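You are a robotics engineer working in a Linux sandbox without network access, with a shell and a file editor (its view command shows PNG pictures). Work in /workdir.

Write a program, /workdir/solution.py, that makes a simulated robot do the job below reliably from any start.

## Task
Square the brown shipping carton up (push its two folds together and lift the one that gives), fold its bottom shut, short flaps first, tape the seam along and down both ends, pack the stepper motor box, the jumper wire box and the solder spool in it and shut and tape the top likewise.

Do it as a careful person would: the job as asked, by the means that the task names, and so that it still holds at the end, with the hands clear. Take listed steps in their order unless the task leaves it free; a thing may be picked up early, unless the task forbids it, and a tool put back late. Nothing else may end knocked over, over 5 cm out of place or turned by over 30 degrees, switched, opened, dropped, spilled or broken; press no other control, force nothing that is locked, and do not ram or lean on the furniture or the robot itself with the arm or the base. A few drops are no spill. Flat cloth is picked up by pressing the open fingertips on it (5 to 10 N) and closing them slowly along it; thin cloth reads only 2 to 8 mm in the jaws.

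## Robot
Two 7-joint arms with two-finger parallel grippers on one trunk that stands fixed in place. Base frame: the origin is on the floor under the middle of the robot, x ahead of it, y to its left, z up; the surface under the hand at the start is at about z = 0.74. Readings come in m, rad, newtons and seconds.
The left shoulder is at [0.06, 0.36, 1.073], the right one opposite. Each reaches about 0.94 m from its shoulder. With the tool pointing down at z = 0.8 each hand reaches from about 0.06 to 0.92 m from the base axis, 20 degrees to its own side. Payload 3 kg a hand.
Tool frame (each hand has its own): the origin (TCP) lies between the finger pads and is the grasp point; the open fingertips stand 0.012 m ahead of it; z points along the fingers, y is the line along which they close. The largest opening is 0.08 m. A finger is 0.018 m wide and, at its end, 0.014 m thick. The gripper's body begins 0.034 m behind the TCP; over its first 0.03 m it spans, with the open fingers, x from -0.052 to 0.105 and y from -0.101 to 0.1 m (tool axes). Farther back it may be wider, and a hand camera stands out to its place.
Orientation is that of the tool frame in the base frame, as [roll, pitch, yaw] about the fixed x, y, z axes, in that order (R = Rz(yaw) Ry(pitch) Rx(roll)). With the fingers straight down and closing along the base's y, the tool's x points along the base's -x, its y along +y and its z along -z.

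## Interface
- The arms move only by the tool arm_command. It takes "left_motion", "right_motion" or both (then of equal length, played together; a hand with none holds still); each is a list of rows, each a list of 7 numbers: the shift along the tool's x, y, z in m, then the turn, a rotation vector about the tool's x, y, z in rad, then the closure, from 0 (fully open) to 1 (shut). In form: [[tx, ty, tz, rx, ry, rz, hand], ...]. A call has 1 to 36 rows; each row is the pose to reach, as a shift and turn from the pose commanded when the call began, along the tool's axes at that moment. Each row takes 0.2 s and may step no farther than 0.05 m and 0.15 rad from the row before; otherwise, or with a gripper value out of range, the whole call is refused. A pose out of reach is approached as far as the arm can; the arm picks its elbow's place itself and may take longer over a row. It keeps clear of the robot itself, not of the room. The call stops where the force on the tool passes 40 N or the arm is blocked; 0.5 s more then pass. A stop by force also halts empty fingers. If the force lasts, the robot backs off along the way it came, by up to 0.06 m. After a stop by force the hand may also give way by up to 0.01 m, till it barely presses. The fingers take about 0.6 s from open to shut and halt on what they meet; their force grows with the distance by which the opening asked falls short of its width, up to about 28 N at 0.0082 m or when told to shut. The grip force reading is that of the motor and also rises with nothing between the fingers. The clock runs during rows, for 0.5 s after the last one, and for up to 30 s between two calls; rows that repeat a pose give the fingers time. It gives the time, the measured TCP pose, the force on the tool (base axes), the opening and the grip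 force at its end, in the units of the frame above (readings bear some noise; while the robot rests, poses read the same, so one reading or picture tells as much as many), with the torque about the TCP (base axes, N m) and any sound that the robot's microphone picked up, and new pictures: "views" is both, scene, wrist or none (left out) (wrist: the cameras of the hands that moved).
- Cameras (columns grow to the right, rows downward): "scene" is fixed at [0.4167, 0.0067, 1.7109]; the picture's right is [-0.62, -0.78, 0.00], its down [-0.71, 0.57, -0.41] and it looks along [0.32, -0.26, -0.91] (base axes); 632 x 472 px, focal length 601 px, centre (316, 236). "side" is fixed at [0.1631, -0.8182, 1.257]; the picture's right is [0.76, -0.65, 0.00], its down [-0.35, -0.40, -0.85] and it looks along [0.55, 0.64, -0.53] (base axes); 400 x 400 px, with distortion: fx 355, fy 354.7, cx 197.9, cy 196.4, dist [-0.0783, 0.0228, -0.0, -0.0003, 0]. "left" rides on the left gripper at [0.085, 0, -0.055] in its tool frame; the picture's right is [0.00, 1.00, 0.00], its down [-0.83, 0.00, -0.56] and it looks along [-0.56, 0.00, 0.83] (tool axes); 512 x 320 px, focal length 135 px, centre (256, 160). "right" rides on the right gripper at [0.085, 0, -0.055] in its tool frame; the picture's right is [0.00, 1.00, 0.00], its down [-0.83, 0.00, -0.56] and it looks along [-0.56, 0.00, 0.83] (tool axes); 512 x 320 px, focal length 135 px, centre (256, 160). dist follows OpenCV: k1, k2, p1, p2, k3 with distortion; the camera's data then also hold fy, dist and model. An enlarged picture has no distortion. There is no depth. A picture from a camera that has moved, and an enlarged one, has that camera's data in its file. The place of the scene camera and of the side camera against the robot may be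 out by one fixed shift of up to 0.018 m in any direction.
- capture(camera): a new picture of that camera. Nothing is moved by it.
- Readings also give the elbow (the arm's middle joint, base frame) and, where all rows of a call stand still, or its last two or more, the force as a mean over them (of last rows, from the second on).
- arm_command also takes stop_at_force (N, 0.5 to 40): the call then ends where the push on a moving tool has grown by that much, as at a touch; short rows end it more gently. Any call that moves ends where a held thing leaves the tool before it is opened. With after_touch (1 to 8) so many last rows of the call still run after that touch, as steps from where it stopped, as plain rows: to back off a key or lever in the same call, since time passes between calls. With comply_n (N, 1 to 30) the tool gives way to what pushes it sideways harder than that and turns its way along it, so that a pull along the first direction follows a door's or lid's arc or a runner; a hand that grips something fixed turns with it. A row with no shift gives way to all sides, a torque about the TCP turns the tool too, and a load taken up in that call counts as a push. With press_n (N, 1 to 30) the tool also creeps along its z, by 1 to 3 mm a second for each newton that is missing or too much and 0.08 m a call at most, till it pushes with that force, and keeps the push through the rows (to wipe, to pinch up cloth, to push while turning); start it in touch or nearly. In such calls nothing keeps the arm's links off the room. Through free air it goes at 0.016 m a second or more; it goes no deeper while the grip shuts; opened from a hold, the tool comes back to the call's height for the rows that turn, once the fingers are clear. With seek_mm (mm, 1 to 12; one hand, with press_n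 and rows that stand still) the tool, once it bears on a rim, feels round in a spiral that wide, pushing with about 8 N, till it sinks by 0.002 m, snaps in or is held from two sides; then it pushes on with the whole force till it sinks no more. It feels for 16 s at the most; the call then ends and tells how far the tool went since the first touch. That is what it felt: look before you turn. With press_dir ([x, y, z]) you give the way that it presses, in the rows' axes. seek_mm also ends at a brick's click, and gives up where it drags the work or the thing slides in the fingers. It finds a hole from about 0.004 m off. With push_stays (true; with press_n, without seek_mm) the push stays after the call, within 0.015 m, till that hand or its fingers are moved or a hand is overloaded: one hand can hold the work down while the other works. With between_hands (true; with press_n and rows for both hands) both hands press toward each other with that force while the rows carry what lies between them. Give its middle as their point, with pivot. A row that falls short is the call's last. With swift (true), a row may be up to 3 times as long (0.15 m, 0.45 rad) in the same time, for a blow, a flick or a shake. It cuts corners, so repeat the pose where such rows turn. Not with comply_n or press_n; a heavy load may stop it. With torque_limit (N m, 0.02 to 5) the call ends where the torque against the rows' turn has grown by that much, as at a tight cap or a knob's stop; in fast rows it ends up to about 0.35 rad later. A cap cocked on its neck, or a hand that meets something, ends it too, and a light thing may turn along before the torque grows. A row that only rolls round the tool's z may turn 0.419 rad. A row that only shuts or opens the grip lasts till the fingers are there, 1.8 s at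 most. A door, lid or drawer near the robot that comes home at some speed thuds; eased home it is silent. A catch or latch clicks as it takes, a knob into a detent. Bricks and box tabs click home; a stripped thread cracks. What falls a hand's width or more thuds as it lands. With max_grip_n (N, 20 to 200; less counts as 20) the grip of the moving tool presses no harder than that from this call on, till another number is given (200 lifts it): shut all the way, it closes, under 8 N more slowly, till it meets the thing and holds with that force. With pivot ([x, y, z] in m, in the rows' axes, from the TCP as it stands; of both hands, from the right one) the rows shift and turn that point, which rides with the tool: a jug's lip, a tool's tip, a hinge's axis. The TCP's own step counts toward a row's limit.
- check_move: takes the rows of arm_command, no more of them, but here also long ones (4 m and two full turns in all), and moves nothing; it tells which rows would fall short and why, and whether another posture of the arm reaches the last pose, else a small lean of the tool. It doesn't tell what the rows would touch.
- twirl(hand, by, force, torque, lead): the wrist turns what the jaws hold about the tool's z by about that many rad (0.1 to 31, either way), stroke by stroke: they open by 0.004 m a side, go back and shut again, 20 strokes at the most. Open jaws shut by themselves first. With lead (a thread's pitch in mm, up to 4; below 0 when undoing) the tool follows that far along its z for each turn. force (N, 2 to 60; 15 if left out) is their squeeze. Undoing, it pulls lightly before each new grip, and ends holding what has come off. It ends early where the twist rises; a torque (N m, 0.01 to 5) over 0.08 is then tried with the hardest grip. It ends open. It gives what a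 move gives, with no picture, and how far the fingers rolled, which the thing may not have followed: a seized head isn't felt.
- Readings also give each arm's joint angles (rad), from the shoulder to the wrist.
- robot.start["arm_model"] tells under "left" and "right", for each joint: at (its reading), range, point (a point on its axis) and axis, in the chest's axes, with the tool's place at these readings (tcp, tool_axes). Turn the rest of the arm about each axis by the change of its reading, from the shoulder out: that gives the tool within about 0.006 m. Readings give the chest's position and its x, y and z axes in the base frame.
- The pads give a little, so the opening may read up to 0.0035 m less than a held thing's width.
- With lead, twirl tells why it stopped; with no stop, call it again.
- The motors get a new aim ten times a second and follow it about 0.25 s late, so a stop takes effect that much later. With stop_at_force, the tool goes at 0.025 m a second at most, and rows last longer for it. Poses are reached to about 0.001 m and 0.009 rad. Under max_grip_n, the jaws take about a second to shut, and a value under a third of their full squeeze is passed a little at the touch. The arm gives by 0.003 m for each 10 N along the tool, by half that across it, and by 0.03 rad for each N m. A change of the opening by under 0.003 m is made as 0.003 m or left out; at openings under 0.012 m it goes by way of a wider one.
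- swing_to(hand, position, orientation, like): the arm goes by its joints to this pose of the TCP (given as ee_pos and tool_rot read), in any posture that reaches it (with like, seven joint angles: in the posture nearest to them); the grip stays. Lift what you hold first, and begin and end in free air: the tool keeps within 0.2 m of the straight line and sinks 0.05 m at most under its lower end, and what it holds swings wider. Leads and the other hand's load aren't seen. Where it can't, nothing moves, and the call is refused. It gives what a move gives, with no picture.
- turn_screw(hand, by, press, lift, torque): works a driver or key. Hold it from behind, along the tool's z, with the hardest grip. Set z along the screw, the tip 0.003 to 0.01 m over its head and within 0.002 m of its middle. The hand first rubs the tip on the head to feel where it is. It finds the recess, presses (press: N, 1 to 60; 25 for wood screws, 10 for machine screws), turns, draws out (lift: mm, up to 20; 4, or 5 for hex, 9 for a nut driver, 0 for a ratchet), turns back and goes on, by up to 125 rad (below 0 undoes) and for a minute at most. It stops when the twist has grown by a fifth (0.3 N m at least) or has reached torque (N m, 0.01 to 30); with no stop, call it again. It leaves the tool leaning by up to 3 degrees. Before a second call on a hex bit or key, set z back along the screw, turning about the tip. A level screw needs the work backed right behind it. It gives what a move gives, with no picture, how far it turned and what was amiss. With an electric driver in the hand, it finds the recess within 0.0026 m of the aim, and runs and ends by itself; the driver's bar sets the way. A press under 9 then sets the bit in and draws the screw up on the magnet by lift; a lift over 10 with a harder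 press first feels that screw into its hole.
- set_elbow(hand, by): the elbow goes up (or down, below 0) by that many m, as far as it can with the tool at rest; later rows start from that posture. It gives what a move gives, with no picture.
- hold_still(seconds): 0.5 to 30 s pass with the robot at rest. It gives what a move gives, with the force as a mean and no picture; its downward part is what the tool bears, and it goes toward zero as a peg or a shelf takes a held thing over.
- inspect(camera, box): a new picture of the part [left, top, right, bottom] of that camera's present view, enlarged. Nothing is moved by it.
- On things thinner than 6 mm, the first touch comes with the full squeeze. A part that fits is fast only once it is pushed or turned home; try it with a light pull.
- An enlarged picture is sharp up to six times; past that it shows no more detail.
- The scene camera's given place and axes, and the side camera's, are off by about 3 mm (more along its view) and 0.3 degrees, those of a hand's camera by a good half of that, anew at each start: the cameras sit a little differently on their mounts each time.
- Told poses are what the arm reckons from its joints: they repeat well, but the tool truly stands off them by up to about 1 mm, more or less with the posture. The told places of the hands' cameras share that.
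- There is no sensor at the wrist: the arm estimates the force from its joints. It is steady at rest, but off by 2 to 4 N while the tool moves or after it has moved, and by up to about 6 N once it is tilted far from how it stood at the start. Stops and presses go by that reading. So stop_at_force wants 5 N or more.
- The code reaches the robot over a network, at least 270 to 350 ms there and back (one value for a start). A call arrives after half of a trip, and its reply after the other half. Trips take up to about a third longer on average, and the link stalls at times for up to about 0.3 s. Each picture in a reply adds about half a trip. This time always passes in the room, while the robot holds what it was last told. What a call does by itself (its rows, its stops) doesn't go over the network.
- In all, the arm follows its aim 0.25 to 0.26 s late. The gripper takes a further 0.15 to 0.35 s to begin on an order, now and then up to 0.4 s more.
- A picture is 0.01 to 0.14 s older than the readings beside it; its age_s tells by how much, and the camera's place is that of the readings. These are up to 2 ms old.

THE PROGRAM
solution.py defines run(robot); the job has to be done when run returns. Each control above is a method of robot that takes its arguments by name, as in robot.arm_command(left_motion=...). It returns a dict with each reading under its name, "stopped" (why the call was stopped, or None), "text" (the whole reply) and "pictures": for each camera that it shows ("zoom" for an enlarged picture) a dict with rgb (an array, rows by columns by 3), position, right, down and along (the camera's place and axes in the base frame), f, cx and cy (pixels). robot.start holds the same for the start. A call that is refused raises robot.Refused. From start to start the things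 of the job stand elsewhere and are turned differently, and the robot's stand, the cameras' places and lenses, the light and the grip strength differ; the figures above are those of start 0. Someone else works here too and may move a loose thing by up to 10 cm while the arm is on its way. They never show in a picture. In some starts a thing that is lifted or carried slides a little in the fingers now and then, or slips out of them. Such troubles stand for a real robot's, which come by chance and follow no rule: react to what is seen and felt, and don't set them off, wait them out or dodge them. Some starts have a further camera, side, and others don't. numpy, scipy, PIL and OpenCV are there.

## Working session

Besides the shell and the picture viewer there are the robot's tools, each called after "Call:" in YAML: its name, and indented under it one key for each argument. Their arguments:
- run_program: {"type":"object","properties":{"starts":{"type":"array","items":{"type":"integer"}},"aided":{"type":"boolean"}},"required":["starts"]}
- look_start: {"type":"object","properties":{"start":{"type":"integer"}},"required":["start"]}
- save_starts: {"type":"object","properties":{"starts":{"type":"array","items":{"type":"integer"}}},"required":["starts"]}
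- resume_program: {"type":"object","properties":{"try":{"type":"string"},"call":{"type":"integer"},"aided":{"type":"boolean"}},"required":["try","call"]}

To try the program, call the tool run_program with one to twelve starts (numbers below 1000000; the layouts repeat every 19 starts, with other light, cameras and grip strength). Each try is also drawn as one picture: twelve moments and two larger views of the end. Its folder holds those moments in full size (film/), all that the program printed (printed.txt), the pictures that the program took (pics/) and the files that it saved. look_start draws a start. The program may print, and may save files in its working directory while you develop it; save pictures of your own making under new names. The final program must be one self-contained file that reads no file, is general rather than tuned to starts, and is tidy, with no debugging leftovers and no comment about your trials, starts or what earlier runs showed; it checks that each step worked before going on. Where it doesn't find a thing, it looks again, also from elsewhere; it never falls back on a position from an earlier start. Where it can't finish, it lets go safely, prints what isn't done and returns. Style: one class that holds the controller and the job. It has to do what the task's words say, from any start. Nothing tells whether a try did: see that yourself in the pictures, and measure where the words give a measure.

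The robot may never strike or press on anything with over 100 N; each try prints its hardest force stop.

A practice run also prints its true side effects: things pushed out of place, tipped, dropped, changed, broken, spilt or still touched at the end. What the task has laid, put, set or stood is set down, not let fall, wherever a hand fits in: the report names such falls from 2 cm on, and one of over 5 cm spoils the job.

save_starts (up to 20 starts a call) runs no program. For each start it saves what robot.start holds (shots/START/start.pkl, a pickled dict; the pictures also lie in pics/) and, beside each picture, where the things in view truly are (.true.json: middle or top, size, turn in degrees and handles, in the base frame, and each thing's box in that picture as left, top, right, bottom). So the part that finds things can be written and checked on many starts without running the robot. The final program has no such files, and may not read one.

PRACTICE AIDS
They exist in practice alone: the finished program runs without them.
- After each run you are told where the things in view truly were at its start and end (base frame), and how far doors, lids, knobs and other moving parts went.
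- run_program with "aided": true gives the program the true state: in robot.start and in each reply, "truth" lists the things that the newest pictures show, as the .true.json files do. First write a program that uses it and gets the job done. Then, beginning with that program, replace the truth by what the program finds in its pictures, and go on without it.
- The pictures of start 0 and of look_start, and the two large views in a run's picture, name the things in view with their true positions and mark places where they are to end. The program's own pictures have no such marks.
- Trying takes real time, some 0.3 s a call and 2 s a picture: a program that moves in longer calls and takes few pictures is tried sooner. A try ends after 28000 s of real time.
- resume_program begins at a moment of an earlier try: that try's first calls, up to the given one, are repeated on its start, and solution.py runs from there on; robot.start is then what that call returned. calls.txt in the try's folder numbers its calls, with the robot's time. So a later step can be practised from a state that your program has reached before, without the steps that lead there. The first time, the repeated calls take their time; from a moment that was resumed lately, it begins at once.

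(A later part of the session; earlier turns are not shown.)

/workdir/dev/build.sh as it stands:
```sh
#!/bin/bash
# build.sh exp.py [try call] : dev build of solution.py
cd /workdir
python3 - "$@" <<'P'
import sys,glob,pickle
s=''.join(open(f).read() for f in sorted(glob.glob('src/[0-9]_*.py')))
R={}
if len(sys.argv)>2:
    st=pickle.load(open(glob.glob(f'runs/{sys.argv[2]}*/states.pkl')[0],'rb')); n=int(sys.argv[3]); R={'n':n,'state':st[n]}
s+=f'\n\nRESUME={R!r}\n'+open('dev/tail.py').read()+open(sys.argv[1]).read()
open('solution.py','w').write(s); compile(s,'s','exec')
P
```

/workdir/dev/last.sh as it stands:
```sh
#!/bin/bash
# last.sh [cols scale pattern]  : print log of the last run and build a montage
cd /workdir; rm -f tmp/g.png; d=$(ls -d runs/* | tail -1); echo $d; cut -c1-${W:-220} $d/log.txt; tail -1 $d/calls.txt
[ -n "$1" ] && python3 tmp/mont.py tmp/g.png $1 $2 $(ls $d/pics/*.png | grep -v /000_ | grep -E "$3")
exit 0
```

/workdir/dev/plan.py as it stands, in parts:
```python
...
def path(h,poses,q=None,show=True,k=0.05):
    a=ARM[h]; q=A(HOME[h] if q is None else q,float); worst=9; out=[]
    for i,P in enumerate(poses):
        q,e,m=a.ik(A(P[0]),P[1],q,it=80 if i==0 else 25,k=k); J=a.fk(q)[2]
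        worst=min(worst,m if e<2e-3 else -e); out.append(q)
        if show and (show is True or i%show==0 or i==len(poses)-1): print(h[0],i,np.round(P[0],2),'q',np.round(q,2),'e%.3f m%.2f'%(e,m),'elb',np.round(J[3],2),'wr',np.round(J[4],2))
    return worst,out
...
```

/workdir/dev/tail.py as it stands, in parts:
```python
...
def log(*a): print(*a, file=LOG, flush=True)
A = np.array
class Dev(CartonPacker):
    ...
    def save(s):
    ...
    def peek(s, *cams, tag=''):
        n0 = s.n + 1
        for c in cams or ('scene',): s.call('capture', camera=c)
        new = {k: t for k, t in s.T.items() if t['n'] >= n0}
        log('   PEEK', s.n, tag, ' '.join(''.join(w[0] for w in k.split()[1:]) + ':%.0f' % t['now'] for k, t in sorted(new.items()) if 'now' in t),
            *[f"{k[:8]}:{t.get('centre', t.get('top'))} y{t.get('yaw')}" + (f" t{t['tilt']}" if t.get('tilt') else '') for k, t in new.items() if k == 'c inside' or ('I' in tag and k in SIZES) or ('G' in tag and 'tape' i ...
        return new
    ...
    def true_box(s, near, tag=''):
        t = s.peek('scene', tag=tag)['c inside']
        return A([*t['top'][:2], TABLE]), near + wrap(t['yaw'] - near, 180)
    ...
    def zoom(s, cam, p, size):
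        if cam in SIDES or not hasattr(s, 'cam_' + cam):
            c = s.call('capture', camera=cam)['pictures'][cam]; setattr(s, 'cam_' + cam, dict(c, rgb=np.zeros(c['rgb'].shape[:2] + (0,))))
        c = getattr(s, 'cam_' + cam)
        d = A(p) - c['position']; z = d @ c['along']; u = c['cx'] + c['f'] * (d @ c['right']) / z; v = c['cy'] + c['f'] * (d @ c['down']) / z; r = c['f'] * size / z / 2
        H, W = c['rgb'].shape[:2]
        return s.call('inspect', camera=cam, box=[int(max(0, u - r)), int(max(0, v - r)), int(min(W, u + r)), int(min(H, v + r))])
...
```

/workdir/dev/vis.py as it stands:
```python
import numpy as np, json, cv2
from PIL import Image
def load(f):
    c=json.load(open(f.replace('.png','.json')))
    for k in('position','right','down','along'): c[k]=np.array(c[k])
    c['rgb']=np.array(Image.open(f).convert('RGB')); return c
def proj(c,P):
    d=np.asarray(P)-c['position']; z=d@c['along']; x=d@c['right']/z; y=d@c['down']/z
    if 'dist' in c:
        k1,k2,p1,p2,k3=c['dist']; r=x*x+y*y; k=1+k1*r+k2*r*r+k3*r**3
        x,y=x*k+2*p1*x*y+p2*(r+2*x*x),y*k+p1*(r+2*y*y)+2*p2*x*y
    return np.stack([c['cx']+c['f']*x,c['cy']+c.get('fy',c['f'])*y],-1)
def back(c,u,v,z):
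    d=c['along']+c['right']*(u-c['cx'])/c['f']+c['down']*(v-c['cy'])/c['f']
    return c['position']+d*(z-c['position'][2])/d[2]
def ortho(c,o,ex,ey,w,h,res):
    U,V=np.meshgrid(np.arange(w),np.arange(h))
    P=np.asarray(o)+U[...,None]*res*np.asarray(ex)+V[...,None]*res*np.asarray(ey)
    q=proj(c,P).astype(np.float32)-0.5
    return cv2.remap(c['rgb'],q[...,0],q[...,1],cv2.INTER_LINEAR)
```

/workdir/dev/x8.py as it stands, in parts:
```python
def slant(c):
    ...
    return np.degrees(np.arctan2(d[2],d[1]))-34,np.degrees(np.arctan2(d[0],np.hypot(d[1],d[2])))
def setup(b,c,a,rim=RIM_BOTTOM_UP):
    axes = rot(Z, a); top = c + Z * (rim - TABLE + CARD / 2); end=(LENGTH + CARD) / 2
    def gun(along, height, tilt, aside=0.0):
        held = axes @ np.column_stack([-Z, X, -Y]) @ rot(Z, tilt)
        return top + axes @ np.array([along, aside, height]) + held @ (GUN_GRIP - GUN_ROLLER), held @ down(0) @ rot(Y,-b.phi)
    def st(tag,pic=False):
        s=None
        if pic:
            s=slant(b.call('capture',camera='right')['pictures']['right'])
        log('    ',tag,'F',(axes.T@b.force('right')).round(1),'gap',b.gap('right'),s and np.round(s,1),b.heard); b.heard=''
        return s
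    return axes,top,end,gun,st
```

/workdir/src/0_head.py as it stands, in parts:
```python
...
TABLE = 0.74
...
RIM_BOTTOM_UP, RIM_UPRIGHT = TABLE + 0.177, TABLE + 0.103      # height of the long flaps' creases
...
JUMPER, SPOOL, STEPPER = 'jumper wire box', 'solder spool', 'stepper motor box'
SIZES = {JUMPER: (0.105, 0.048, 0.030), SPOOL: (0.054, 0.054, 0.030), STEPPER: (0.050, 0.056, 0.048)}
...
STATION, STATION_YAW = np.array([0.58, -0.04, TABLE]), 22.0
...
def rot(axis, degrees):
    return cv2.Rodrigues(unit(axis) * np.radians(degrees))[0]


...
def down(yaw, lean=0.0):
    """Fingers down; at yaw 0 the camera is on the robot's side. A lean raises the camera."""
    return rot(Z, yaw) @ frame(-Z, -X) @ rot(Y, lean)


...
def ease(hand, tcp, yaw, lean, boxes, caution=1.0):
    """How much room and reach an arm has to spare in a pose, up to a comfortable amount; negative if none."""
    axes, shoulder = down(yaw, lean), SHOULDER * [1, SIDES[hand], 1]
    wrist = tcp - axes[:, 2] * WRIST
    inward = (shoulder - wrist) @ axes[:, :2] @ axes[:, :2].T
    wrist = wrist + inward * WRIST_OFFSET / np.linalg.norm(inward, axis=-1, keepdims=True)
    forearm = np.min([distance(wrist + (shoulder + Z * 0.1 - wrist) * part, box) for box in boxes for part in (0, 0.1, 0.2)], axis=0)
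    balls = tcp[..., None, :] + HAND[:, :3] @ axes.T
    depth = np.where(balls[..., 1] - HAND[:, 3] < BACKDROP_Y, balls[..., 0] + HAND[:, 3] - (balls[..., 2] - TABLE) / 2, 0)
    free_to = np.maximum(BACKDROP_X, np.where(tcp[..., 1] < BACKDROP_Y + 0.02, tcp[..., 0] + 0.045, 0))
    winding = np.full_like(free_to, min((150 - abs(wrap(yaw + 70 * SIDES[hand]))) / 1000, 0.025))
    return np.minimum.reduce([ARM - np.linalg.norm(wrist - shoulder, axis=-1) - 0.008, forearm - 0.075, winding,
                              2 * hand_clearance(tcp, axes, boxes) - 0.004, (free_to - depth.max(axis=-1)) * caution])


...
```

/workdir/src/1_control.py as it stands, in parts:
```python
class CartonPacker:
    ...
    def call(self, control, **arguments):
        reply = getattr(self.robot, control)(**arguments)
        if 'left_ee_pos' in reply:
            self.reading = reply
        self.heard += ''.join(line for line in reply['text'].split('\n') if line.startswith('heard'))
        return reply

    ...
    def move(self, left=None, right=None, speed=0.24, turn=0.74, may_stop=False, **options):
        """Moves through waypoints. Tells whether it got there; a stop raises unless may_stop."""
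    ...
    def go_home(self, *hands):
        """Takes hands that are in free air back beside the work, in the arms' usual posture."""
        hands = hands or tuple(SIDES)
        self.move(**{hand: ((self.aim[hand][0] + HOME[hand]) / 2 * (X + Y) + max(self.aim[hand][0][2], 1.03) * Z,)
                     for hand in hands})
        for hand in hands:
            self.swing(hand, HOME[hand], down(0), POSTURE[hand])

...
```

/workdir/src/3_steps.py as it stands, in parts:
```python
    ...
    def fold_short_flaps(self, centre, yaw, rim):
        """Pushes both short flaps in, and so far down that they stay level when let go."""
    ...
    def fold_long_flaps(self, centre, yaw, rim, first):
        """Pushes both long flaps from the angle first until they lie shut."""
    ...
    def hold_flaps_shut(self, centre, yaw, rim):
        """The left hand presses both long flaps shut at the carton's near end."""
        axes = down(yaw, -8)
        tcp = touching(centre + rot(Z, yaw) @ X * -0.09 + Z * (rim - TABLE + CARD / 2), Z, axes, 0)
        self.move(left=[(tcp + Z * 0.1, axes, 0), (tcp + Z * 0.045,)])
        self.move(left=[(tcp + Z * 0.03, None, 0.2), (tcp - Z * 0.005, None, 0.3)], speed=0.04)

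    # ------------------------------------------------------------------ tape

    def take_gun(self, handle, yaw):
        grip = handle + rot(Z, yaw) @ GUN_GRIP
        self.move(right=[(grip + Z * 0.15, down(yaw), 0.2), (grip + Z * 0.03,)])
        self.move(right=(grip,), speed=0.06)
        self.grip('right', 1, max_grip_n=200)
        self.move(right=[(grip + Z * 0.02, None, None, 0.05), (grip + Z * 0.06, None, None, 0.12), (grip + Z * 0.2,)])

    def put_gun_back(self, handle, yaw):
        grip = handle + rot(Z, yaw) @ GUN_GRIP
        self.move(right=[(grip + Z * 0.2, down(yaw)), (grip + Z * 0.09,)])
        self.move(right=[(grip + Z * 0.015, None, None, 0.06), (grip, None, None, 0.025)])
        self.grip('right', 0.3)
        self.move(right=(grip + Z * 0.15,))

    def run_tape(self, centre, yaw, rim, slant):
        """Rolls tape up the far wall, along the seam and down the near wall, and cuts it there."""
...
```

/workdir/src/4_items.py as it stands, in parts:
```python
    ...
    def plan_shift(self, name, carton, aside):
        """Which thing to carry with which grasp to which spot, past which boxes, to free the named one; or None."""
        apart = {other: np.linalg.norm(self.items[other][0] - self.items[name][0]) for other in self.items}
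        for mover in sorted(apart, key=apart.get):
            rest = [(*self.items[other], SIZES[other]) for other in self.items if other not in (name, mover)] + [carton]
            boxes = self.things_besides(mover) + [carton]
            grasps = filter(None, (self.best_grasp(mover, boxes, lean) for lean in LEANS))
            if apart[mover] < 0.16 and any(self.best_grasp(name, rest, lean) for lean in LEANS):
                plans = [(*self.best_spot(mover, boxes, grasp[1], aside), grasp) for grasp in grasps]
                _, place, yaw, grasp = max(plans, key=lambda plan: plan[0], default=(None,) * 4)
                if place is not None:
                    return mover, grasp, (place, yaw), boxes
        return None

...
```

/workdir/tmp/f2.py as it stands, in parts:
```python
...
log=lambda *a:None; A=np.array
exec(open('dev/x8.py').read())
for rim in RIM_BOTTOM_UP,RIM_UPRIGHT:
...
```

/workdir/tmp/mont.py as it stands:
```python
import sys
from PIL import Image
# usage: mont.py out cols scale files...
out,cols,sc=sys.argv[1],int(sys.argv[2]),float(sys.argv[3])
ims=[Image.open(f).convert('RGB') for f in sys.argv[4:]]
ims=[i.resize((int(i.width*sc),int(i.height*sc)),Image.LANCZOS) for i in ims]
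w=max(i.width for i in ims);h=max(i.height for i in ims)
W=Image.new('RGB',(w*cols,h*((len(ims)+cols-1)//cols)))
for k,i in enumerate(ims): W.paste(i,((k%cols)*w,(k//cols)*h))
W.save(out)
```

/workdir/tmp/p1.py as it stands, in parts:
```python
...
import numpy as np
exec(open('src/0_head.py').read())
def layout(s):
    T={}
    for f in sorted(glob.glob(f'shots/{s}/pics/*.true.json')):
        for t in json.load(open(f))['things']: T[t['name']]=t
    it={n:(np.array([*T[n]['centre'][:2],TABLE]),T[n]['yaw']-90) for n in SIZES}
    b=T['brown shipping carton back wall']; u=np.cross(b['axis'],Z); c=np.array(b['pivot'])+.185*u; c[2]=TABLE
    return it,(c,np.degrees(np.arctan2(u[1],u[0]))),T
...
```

```bash
cd /workdir; python3 - <<'P'
h=open('src/0_head.py').read()
h=h.replace("forearm - 0.075","forearm - 0.06")
open('src/0_head.py','w').write(h)
s=open('src/4_items.py').read()
s=s.replace("""                if place is not None:
                    return""","""                if place is not None and (mover == name or np.linalg.norm(place - self.items[mover][0]) > 0.025):
                    return""")
open('src/4_items.py','w').write(s)
P
(python3 tmp/p2.py "range(0,10)" > tmp/o1 2>&1 &  python3 tmp/p2.py "range(10,19)" > tmp/o2 2>&1; wait); cat tmp/o1 tmp/o2
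cat > dev/x12.py <<'P'
def main(b):
    c,a=b.true_box(STATION_YAW)
    b.fold_short_flaps(c,a,RIM_UPRIGHT); b.go_home(); b.peek('scene','side')
    c,a=b.true_box(STATION_YAW)
    b.fold_long_flaps(c,a,RIM_UPRIGHT,-60); b.go_home(); b.peek('scene','side',tag='I')
P
dev/build.sh dev/x12.py 042 218
```

```text
 0 ju[78 20]-180/25 so[68 21]0/25 st[74  7]-135/25 || m0.34 j2
 1 ju[78 20]-180/25 so[68 21]0/25 slidestl[-0.03  0.05] st[74  7]-135/25 || m0.54 j4
 2 ju[78 20]-180/25 so[68 21]0/25 slidestl[-0.04  0.08] st[74  7]-135/25 || m0.47 j2
 3 slidejul[0.   0.09] ju[78 20]-180/15 so[68 21]0/25 st[74  7]-135/25 || m0.52 j2
 4 ju[78 20]-180/25 so[68 21]0/25 st[74  7]-135/25 || m0.54 j4
 5 ju[78 20]-180/25 so[68 21]0/25 st[74  7]-135/25 || m0.41 j2
 6 ju[78 21]-195/25 slidestl[0.03 0.  ] slidestl[0.03 0.  ] so[68 21]0/25 st[76  9]-30/0 || m0.43 j2
 7 st[74 10]-135/25 || m0.45 j2
 8 slidejul[-0.09  0.  ] so[82 21]-195/15 slidejul[-0.02  0.02] st[77  9]-15/0 slidejul[0.   0.06] ju[71 20]-180/25 || m0.54 j4
 9 slidejul[0.   0.03] ju[78 20]-180/15 so[68 21]0/25 st[74  7]-135/25 || m0.54 j4
10 ju[78 20]-180/25 so[68 21]0/25 st[74  7]-135/25 || m0.46 j2
11 ju[71 21]-165/15 st[74  5]-150/25 || m0.54 j4
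12 ju[78 20]-180/25 so[68 21]0/25 st[74  7]-135/25 || m0.54 j4
13 slidejul[-0.06  0.1 ] ju[78 20]-180/0 so[68 21]0/25 st[74  7]-135/25 || m0.39 j2
14 ju[78 20]-180/25 so[68 21]0/25 st[74  7]-135/25 || m0.54 j4
15 ju[78 20]-180/25 so[73 12]30/25 st[75  4]-135/15 || m0.54 j4
16 ju[74 21]-165/25 slidestl[-0.04 -0.04] st[75  4]-135/25 || m0.21 j2
17 ju[78 20]-180/25 so[68 21]0/25 st[74  7]-135/25 || m0.54 j4
18 ju[78 20]-180/25 so[68 21]0/25 st[74  7]-135/25 || m0.54 j4
```

Call:
resume_program:
  try: "042_start2"
  call: 218
  aided: true

```text
start 2: the program ran to its end; ended at 470 s after 21 calls; force stops 0; side effects: none; picture: runs/044_start2/film.png
truly, at the start (base frame, m): brown shipping carton middle [0.562, -0.084, 0.742], turned -93.0 degrees; stepper motor box middle [0.848, -0.01, 0.764], turned 120.0 degrees; brown shipping carton inside top [0.518, -0.081, 0.818], turned -93.0 degrees; jumper wire box middle [0.636, 0.107, 0.755], turned 81.0 degrees; solder spool middle [0.813, 0.095, 0.755], turned 72.0 degrees; brown shipping carton back wall middle [0.553, -0.233, 0.751], turned to 178.0 degrees (shut 90.0, open 0.0); brown shipping carton right wall middle [0.551, -0.269, 0.744], turned to 2.0 degrees (shut 90.0, open 0.0); brown shipping carton back top flap middle [0.642, -0.238, 0.751], turned to 0.0 degrees (shut 90.0, open 0.0); brown shipping carton back bottom flap middle [0.465, -0.228, 0.751], turned to 0.0 degrees (shut 90.0, open 0.0); brown shipping carton right bottom flap middle [0.467, -0.264, 0.744], turned to -0.0 degrees (shut 90.0, open 0.0); purple resistor block middle [0.712, 0.418, 0.765], turned -90.0 degrees; brown shipping carton front top flap middle [0.651, -0.089, 0.742], turned to 0.0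 degrees (shut 90.0, open 0.0); brown shipping carton left wall middle [0.564, -0.049, 0.748], turned to 2.0 degrees (shut 90.0, open 0.0); brown shipping carton front bottom flap middle [0.473, -0.079, 0.742], turned to 0.0 degrees (shut 90.0, open 0.0); brown shipping carton left top flap middle [0.649, -0.053, 0.748], turned to 0.0 degrees (shut 90.0, open 0.0); blue resistor block middle [0.782, 0.418, 0.765], turned -90.0 degrees
truly, at the end (base frame, m): brown shipping carton middle [0.61, -0.108, 0.792], turned -158.0 degrees; stepper motor box middle [0.848, -0.01, 0.764], turned 120.0 degrees; brown shipping carton inside top [0.581, -0.037, 0.748], turned -158.0 degrees; jumper wire box middle [0.578, -0.03, 0.759], turned -158.0 degrees; solder spool middle [0.569, -0.006, 0.789], turned -174.0 degrees; brown shipping carton back top flap middle [0.561, 0.013, 0.874], turned to 36.8 degrees (shut 90.0, open 0.0); brown shipping carton front top flap middle [0.601, -0.087, 0.874], turned to 37.0 degrees (shut 90.0, open 0.0); brown shipping carton right top flap middle [0.513, -0.064, 0.842], turned to 85.6 degrees (shut 90.0, open 0.0); brown shipping carton back wall middle [0.553, 0.034, 0.792], turned to 90.1 degrees (shut 90.0, open 0.0); brown shipping carton right wall middle [0.477, -0.078, 0.792], turned to 89.9 degrees (shut 90.0, open 0.0); brown shipping carton left top flap middle [0.65, -0.01, 0.842], turned to 85.7 degrees (shut 90.0, open 0.0); brown shipping carton right bottom flap middle [0.513, -0.064, 0.746], turned to 89.9 degrees (shut 90.0, open 0.0); brown shipping carton back bottom flap middle [0.567, -0.001, 0.742], turned to 90.2 degrees (shut 90.0, open 0.0); purple resistor block middle [0.712, 0.418, 0.765], turned -90.0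 degrees; brown shipping carton left wall middle [0.685, 0.005, 0.792], turned to 89.9 degrees (shut 90.0, open 0.0); brown shipping carton front bottom flap middle [0.596, -0.073, 0.742], turned to 90.2 degrees (shut 90.0, open 0.0)
truly, parts that move: brown shipping carton back wall turns from 90 (shut) to 0 (open) degrees: 178 at the start, 90.1 to 178 on the way, 90.1 at the end; brown shipping carton right wall turns from 90 (shut) to 0 (open) degrees: 2 at the start, 2 to 89.9 on the way, 89.9 at the end; brown shipping carton back top flap turns from 90 (shut) to 0 (open) degrees: 0 at the start, -59.3 to 90.1 on the way, 36.8 at the end; brown shipping carton back bottom flap turns from 90 (shut) to 0 (open) degrees: 0 at the start, 0 to 90.2 on the way, 90.2 at the end; brown shipping carton right bottom flap turns from 90 (shut) to 0 (open) degrees: -0 at the start, -0 to 89.9 on the way, 89.9 at the end; brown shipping carton front top flap turns from 90 (shut) to 0 (open) degrees: 0 at the start, -61.8 to 90.1 on the way, 37 at the end; brown shipping carton left wall turns from 90 (shut) to 0 (open) degrees: 2 at the start, 2 to 89.9 on the way, 89.9 at the end; brown shipping carton front bottom flap turns from 90 (shut) to 0 (open) degrees: 0 at the start, 0 to 90.2 on the way, 90.2 at the end
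```

```bash
cd /workdir; W=200 dev/last.sh 3 0.6 'scene|side' | grep -v go_home
```

```text
runs/044_start2
   PEEK 219  bbf:90 btf:-54 bw:90 fbf:90 ftf:-54 ltf:0 lw:90 rbf:90 rtf:0 rw:90 c inside:[0.58, -0.038, 0.748] y-158.0
#220 t429 fold_short_f |l e[0,0,0] F[-1,1,0] |r e[-1,0,1] F[2,0,-1]
#221 t431 fold_short_f |l e[-1,0,0] F[-1,0,0] |r e[-1,1,2] F[2,0,1]
#222 t434 fold_short_f |l e[-2,-2,3] F[-5,-2,6] |r e[1,2,5] F[5,0,6]
#223 t438 fold_short_f |l e[-2,-3,4] F[-6,-3,5] |r e[2,2,4] F[6,1,1]
#224 t441 fold_short_f |l e[0,0,0] F[0,0,-2] |r e[0,1,2] F[3,0,0]
   PEEK 229  bbf:90 btf:-54 bw:90 fbf:90 ftf:-54 ltf:85 lw:90 rbf:90 rtf:85 rw:90 c inside:[0.58, -0.038, 0.748] y-158.0
   PEEK 230  bbf:90 btf:-54 bw:90 fbf:90 ftf:-54 ltf:85 lw:90 rbf:90 rtf:85 rw:90 c inside:[0.58, -0.038, 0.748] y-158.0
#231 t455 fold_long_fl |l e[-1,0,0] F[-1,0,0] |r e[0,0,1] F[2,0,1]
#232 t458 fold_long_fl |l e[0,1,0] F[-3,3,-1] |r e[0,-1,0] F[3,-3,0]
#233 t460 fold_long_fl |l e[0,-2,3] F[-1,-2,5] |r e[0,1,3] F[1,0,8]
#234 t462 fold_long_fl |l e[0,1,-1] F[-1,-1,-1] |r e[0,0,0] F[1,0,0]
   PEEK 239 I bbf:90 btf:37 bw:90 fbf:90 ftf:37 ltf:86 lw:90 rbf:90 rtf:86 rw:90 stepper :[0.848, -0.01, 0.764] y120.0 c inside:[0.581, -0.037, 0.748] y-158.0 jumper w:[0.578, -0.03, 0.759] y-158.0 so
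239 469.6 s capture
```

```bash
cd /workdir
python3 - <<'P'
t=open('src/3_steps.py').read()
old=t[t.index("        self.move(left=[(tcp + Z * 0.1, axes, 0), (tcp + Z * 0.045,)])"):t.index("    # ------------------------------------------------------------------ tape")]
t=t.replace(old,'''        self.move(left=[(tcp + Z * 0.1, axes, 0), (tcp + Z * 0.055,)])
        self.move(left=[(tcp + Z * height, None, closure) for height, closure in (
            (0.042, 0.15), (0.032, 0.3), (0.02, 0.4), (-0.005, 0.45))], speed=0.035)

''')
open('src/3_steps.py','w').write(t)
x=open('dev/x8.py').read()
open('dev/x13.py','w').write(x[:x.index('def setup')]+'''
def main(b):
    c,a=b.true_box(STATION_YAW); H=A([.598,-.601,.769])
    b.hold_flaps_shut(c,a,RIM_UPRIGHT); b.peek('scene','side')
    for k in range(6):
        b.take_gun(H,2)
        b.move(right=(c+rot(Z,a)@A([0,-.3,0])+Z*.37, rot(Z,a)@np.column_stack([-Z,X,-Y])@down(0)))
        s=slant(b.call('capture',camera='right')['pictures']['right']); log('slant',s)
        if s and abs(s[0])<8: break
        b.put_gun_back(H,2)
    b.run_tape(c,a,RIM_UPRIGHT,s[0]); log(b.heard); b.put_gun_back(H,2); b.go_home()
    b.peek('scene','side',tag='G'); b.zoom('scene',c+Z*.1,.4); b.zoom('side',c+Z*.06,.35)
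''')
P
dev/build.sh dev/x13.py 044 239
```

```text
(no output)
```

Call:
resume_program:
  try: "044_start2"
  call: 239
  aided: true

```text
start 2: the program ran to its end; ended at 511 s after 19 calls; force stops 0; side effects: spares carton back top is still touched; spares carton front top is still touched; picture: runs/045_start2/film.png
truly, at the start (base frame, m): brown shipping carton middle [0.562, -0.084, 0.742], turned -93.0 degrees; stepper motor box middle [0.848, -0.01, 0.764], turned 120.0 degrees; brown shipping carton inside top [0.518, -0.081, 0.818], turned -93.0 degrees; jumper wire box middle [0.636, 0.107, 0.755], turned 81.0 degrees; solder spool middle [0.813, 0.095, 0.755], turned 72.0 degrees; brown shipping carton back wall middle [0.553, -0.233, 0.751], turned to 178.0 degrees (shut 90.0, open 0.0); brown shipping carton right wall middle [0.551, -0.269, 0.744], turned to 2.0 degrees (shut 90.0, open 0.0); brown shipping carton back top flap middle [0.642, -0.238, 0.751], turned to 0.0 degrees (shut 90.0, open 0.0); brown shipping carton back bottom flap middle [0.465, -0.228, 0.751], turned to 0.0 degrees (shut 90.0, open 0.0); brown shipping carton right bottom flap middle [0.467, -0.264, 0.744], turned to -0.0 degrees (shut 90.0, open 0.0); purple resistor block middle [0.712, 0.418, 0.765], turned -90.0 degrees; brown shipping carton front top flap middle [0.651, -0.089, 0.742], turned to 0.0 degrees (shut 90.0, open 0.0); brown shipping carton left wall middle [0.564, -0.049, 0.748], turned to 2.0 degrees (shut 90.0, open 0.0); brown shipping carton front bottom flap middle [0.473, -0.079, 0.742], turned to 0.0 degrees (shut 90.0, open 0.0); brown shipping carton left top flap middle [0.649, -0.053, 0.748], turned to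 0.0 degrees (shut 90.0, open 0.0); blue resistor block middle [0.782, 0.418, 0.765], turned -90.0 degrees
truly, at the end (base frame, m): brown shipping carton middle [0.609, -0.108, 0.792], turned -158.0 degrees; stepper motor box middle [0.848, -0.01, 0.764], turned 120.0 degrees; jumper wire box middle [0.578, -0.03, 0.759], turned -158.0 degrees; solder spool middle [0.569, -0.006, 0.789], turned -174.0 degrees; brown shipping carton right top flap middle [0.512, -0.064, 0.839], turned to 89.5 degrees (shut 90.0, open 0.0); brown shipping carton right wall middle [0.477, -0.078, 0.792], turned to 89.9 degrees (shut 90.0, open 0.0); brown shipping carton front top flap middle [0.595, -0.073, 0.845], turned to 87.5 degrees (shut 90.0, open 0.0); brown shipping carton back top flap middle [0.566, -0.001, 0.845], turned to 87.7 degrees (shut 90.0, open 0.0); brown shipping carton right bottom flap middle [0.513, -0.064, 0.745], turned to 89.8 degrees (shut 90.0, open 0.0); brown shipping carton back wall middle [0.552, 0.034, 0.792], turned to 90.1 degrees (shut 90.0, open 0.0); brown shipping carton front bottom flap middle [0.595, -0.073, 0.742], turned to 90.1 degrees (shut 90.0, open 0.0); brown shipping carton left top flap middle [0.649, -0.01, 0.839], turned to 89.5 degrees (shut 90.0, open 0.0); brown shipping carton left bottom flap middle [0.649, -0.01, 0.745], turned to 89.8 degrees (shut 90.0, open 0.0); brown shipping carton left wall middle [0.685, 0.005, 0.792], turned to 89.9 degrees (shut 90.0, open 0.0); red tape gun middle [0.608, -0.664, 0.769], turned -2.0 degrees
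truly, parts that move: brown shipping carton back wall turns from 90 (shut) to 0 (open) degrees: 178 at the start, 90.1 to 178 on the way, 90.1 at the end; brown shipping carton right wall turns from 90 (shut) to 0 (open) degrees: 2 at the start, 2 to 89.9 on the way, 89.9 at the end; brown shipping carton back top flap turns from 90 (shut) to 0 (open) degrees: 0 at the start, -59.3 to 90.3 on the way, 87.7 at the end; brown shipping carton back bottom flap turns from 90 (shut) to 0 (open) degrees: 0 at the start, 0 to 90.2 on the way, 90.2 at the end; brown shipping carton right bottom flap turns from 90 (shut) to 0 (open) degrees: -0 at the start, -0 to 89.9 on the way, 89.8 at the end; brown shipping carton front top flap turns from 90 (shut) to 0 (open) degrees: 0 at the start, -61.8 to 90.2 on the way, 87.5 at the end; brown shipping carton left wall turns from 90 (shut) to 0 (open) degrees: 2 at the start, 2 to 89.9 on the way, 89.9 at the end; brown shipping carton front bottom flap turns from 90 (shut) to 0 (open) degrees: 0 at the start, 0 to 90.2 on the way, 90.1 at the end
```

```bash
cd /workdir; W=200 dev/last.sh 2 0.7 'zoom' | grep -v go_home
```

```text
runs/045_start2
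   PEEK 240  bbf:90 btf:37 bw:90 fbf:90 ftf:37 ltf:86 lw:90 rbf:90 rtf:86 rw:90 c inside:[0.581, -0.037, 0.748] y-158.0
#241 t474 hold_flaps_s |l e[0,1,0] F[0,1,-1]
#242 t476 hold_flaps_s |l e[1,0,5] F[-1,0,10]
   PEEK 244  btf:90 bw:90 fbf:90 ftf:90 lbf:90 ltf:90 lw:90 rbf:90 rtf:90 rw:90
#245 t480 take_gun |r e[0,0,1] F[3,0,1]
#246 t482 take_gun |r e[0,0,0] F[2,-2,1]
#247 t484 take_gun |r e[-1,0,0] F[3,-2,1] gap22.1
#248 t486 take_gun |r e[-1,0,0] F[3,-1,-4] gap22.1
#249 t490 main |r e[0,-1,0] F[2,-1,-4] gap22.1
slant None
#251 t494 put_gun_back |r e[0,0,1] F[3,0,-6] gap22.1
#252 t497 put_gun_back |r e[0,-1,2] F[4,-1,1] gap22.1
#253 t500 put_gun_back |r e[-1,0,2] F[4,0,0]
#254 t502 put_gun_back |r e[0,-1,-1] F[3,0,0]
#255 t504 take_gun |r e[0,0,0] F[2,1,1]
#256 t506 take_gun |r e[1,0,0] F[2,0,1]
#257 t508 take_gun |r e[0,0,0] F[2,0,0] gap22.1
Traceback (most recent call last):
  File "solution.py", line 665, in run
    try: main(b)
         ~~~~^^^
  File "solution.py", line 685, in main
    b.take_gun(H,2)
    ~~~~~~~~~~^^^^^
  File "solution.py", line 424, in take_gun
    self.move(right=[(grip + Z * 0.02, None, None, 0.05), (grip + Z * 0.06, None, None, 0.12), (grip + Z * 0.2,)])
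    ~~~~~~~~~^^^^^^^^^^^^^^^^^^^^^^^^^^^^^^^^^^^^^^^^^^^^^^^^^^^^^^^^^^^^^^^^^^^^^^^^^^^^^^^^^^^^^^^^^^^^^^^^^^^^^
  File "solution.py", line 220, in move
    raise RuntimeError(f'a move was cut short ({trouble})')
RuntimeError: a move was cut short (stopped in row 7 (right hand): the held thing left the tool; the commanded pose is now the measured one)

#258 t511 take_gun |r e[0,0,0] F[2,0,1] gap0.0 stopped in row 7 (right hand): the held thing left the tool; the commanded pose is now the measured one
258 510.9 s arm_commandTraceback (most recent call last):
  File "/workdir/tmp/mont.py", line 7, in <module>
    w=max(i.width for i in ims);h=max(i.height for i in ims)
ValueError: max() iterable argument is empty
```

```bash
cd /workdir; cat > tmp/crops.py <<'P'
import sys,json,glob; sys.path.insert(0,'dev'); sys.path.insert(0,'tmp')
from vis import *; from p1 import layout, SIZES
rows=[]
for cam,n in [('scene',k) for k in SIZES]+[('left',k) for k in SIZES]+[('right','red tape gun')]:
    row=[]
    for s in range(0,20,2):
        it,flat,T=layout(s); c=load(f'shots/{s}/pics/000_{cam}.png')
        if n not in T: row.append(np.zeros((116,116,3),np.uint8)); continue
        p=np.array(T[n]['centre']); u,v=proj(c,p); r=c['f']*(0.07 if 'gun' not in n else .2)/((p-c['position'])@c['along'])
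        M=np.array([[58/r,0,58-u*58/r],[0,58/r,58-v*58/r]]); row.append(cv2.warpAffine(c['rgb'],M,(116,116),flags=cv2.INTER_CUBIC))
    rows.append(np.hstack(row))
Image.fromarray(np.vstack(rows)).save('tmp/g.png')
P
python3 tmp/crops.py; python3 -c "
import json
for t in json.load(open('shots/2/pics/000_right.true.json'))['things']:
    if 'gun' in t['name']: print(t)
print(open('shots/2/pics/000_right.json').read())"; ls runs/040_start2/pics | tail -5; cat runs/040_start2/pics/*zoom.json | head -c 600
```

```text
{"position": [0.4736, -0.228, 1.072], "right": [-0.0011, 1.0, -0.001], "down": [0.8272, 0.0014, 0.562], "along": [0.562, -0.0002, -0.8272], "f": 134.6, "cx": 256.0, "cy": 160.0, "age_s": 0.048}
188_scene.png
189_zoom.json
189_zoom.png
190_scene.json
190_scene.png
{"position": [0.0234, -0.6649, 1.2648], "right": [0.6771, -0.7359, 0.0], "down": [-0.3281, -0.3019, -0.8951], "along": [0.6587, 0.606, -0.4459], "f": 1185.4, "cx": 310.9, "cy": 281.9, "age_s": 0.038}{"position": [0.4863, -0.0484, 1.8052], "right": [-0.4941, -0.8694, 0.0], "down": [-0.8637, 0.4909, -0.1141], "along": [0.0992, -0.0564, -0.9935], "f": 1401.5, "cx": 395.8, "cy": 201.3, "age_s": 0.023}
```

View /workdir/tmp/g.png

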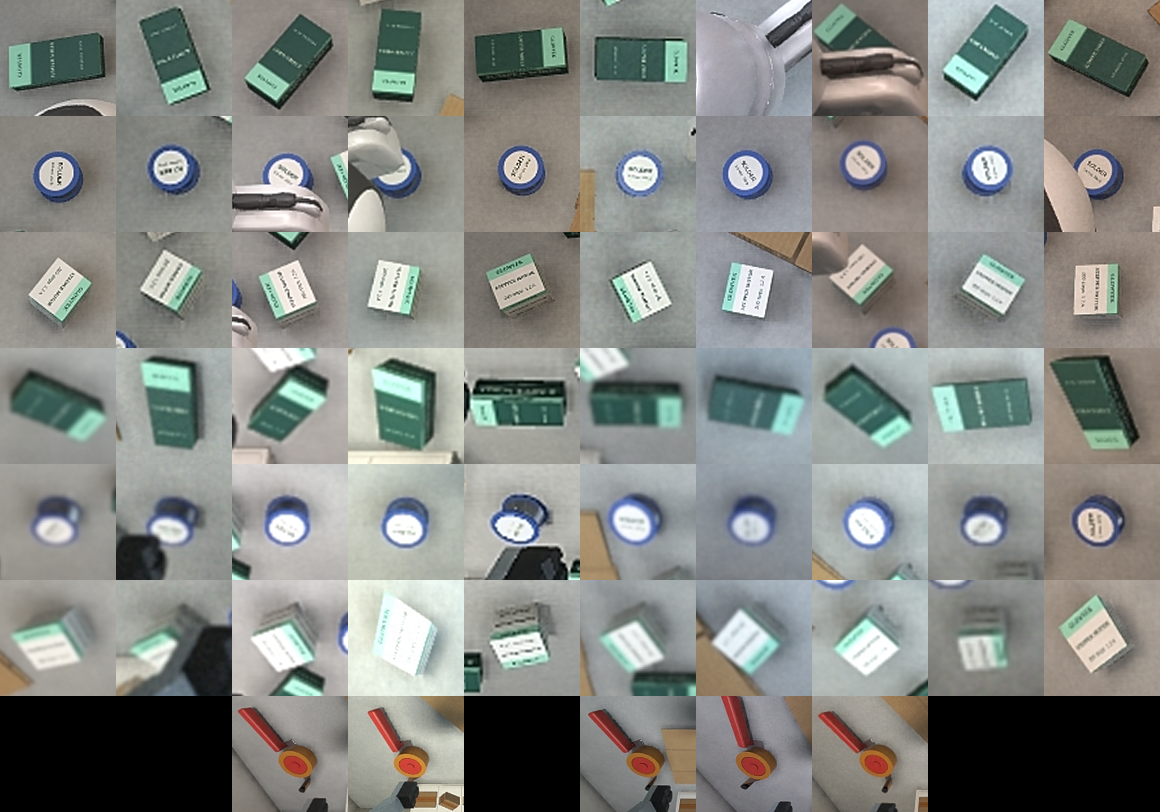

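```bash
cd /workdir; cat > tmp/stat.py <<'P'
import sys,json,glob; sys.path.insert(0,'dev'); sys.path.insert(0,'tmp')
from vis import *; from p1 import *
np.set_printoptions(precision=2,suppress=True,linewidth=200)
def feat(c):
    L=np.log(cv2.GaussianBlur(c['rgb'].astype(np.float32),(0,0),.7)+4)
    F=np.dstack([L[...,0]-L[...,1],L[...,2]-L[...,1],L.mean(2)])
    P=np.array([(x,y,TABLE) for x in np.arange(.42,.79,.01) for y in np.arange(-.6,.24,.01)])
    P=P[(P-c['position'])@c['along']>.05]; q=proj(c,P).astype(int); q=q[(q>=0).all(1)&(q[:,0]<F.shape[1])&(q[:,1]<F.shape[0])]
    S=F[q[:,1],q[:,0]]; S=S[S[:,2]>3.9]; w=S[:,0]-S[:,1]; S=S[abs(w-np.percentile(w,30))<.08]; wb=np.median(S,0)
    return F-wb,wb
R={}; ims={}
for s in range(20):
    it,flat,T=layout(s)
    for cam in('scene','left','right'):
        c=load(f'shots/{s}/pics/000_{cam}.png'); F,wb=feat(c); R.setdefault('wb',[]).append(wb)
        seen={t['name']:t for t in json.load(open(f'shots/{s}/pics/000_{cam}.true.json'))['things']}
        def add(k,p):
            u,v=proj(c,p).astype(int)
            if 0<=u<F.shape[1] and 0<=v<F.shape[0]: R.setdefault(k,[]).append(F[v,u])
        for n in SIZES:
            if n in seen and 'box' in seen[n]:
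                p,y=it[n]; o=ortho(c,p+Z*SIZES[n][2]+rot(Z,y)@[-.06,-.04,0],rot(Z,y)@X,rot(Z,y)@Y,240,160,.0005)
                if cam=='scene': ims.setdefault(n,[]).append(o)
                for k,d in {JUMPER:{'j+':(.042,.015),'j-':(-.042,.015),'j0':(.012,0)},SPOOL:{'blue':(.024,0),'label':(0,.015)},STEPPER:{'s+':(.019,.022),'s-':(-.019,.022)}}[n].items():
                    add(k,p+rot(Z,y)@[*d,SIZES[n][2]])
        for d in((.1,.08),(-.1,-.08),(.1,-.08),(-.1,.08)): add('card',flat[0]+rot(Z,flat[1])@[*d,.01])
        if 'red tape gun' in seen and 'handles' in seen['red tape gun']:
            g=seen['red tape gun']; h=np.array(g['handles'][0]); y=g['yaw']; add('handle',h+Z*.012); add('disc',h+rot(Z,y)@[.125,.04,.024]); add('roll',h+rot(Z,y)@[.125,.076,.024])
            if cam=='right' or 1: ims.setdefault('gun'+cam,[]).append(ortho(c,h+Z*.024+rot(Z,y)@[-.09,-.06,0],rot(Z,y)@X,rot(Z,y)@Y,720,320,.0005))
for k,v in R.items(): print(k,len(v),*np.percentile(v,[10,50,90],axis=0).T)
print({k:len(v) for k,v in ims.items()})
top=np.hstack([np.median(ims[n],0) for n in SIZES]); Image.fromarray(np.vstack([top]+[np.median(v,0) for k,v in ims.items() if k[:3]=='gun']).astype(np.uint8)).save('tmp/g.png')
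P
python3 tmp/stat.py; grep -ho '{"name": "red tape gun[^}]*}' shots/*/pics/*.true.json | head -2
```

```text
wb 60 [-0.04 -0.    0.05] [-0.09 -0.03  0.  ] [4.94 5.07 5.26]
j+ 58 [-0.49 -0.4  -0.29] [-0.08 -0.06 -0.02] [-0.89 -0.73 -0.55]
j- 58 [-0.36 -0.33 -0.24] [-0.12 -0.09 -0.03] [-0.07  0.13  0.23]
j0 58 [-0.54 -0.43 -0.31] [-0.09 -0.05  0.  ] [-0.92 -0.76 -0.53]
blue 60 [-0.22 -0.09 -0.01] [0.04 0.25 0.44] [-0.53 -0.17  0.19]
label 60 [-0.06 -0.01  0.02] [-0.01  0.03  0.13] [-0.07  0.31  0.4 ]
s+ 59 [-0.06 -0.    0.03] [-0.03  0.    0.05] [0.09 0.33 0.46]
s- 59 [-0.34 -0.25 -0.14] [-0.1  -0.07 -0.02] [-0.21  0.18  0.27]
card 227 [0.17 0.21 0.22] [-0.33 -0.3  -0.26] [-0.61 -0.24 -0.15]
handle 20 [-0.01  0.82  0.96] [-0.08 -0.06  0.04] [-0.69 -0.48  0.45]
disc 28 [-0.    1.14  1.24] [-0.17 -0.13  0.04] [-1.08 -0.84  0.36]
roll 30 [-0.02  0.41  0.45] [-0.81 -0.7   0.04] [-0.7  -0.49  0.17]
{'jumper wire box': 18, 'solder spool': 20, 'stepper motor box': 19, 'gunscene': 11, 'gunleft': 11, 'gunright': 11}
{"name": "red tape gun", "centre": [0.636, -0.584, 0.769], "size": [0.307, 0.125, 0.058], "yaw": 12.0, "tilt": 0, "foot_top_z": [0.74, 0.798], "handles": [[0.549, -0.62, 0.769]], "box": [0, 144, 23, 193]}
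{"name": "red tape gun", "centre": [0.636, -0.584, 0.769], "size": [0.307, 0.125, 0.058], "yaw": 12.0, "tilt": 0, "foot_top_z": [0.74, 0.798], "handles": [[0.549, -0.62, 0.769]], "box": [111, 109, 199, 209]}
```

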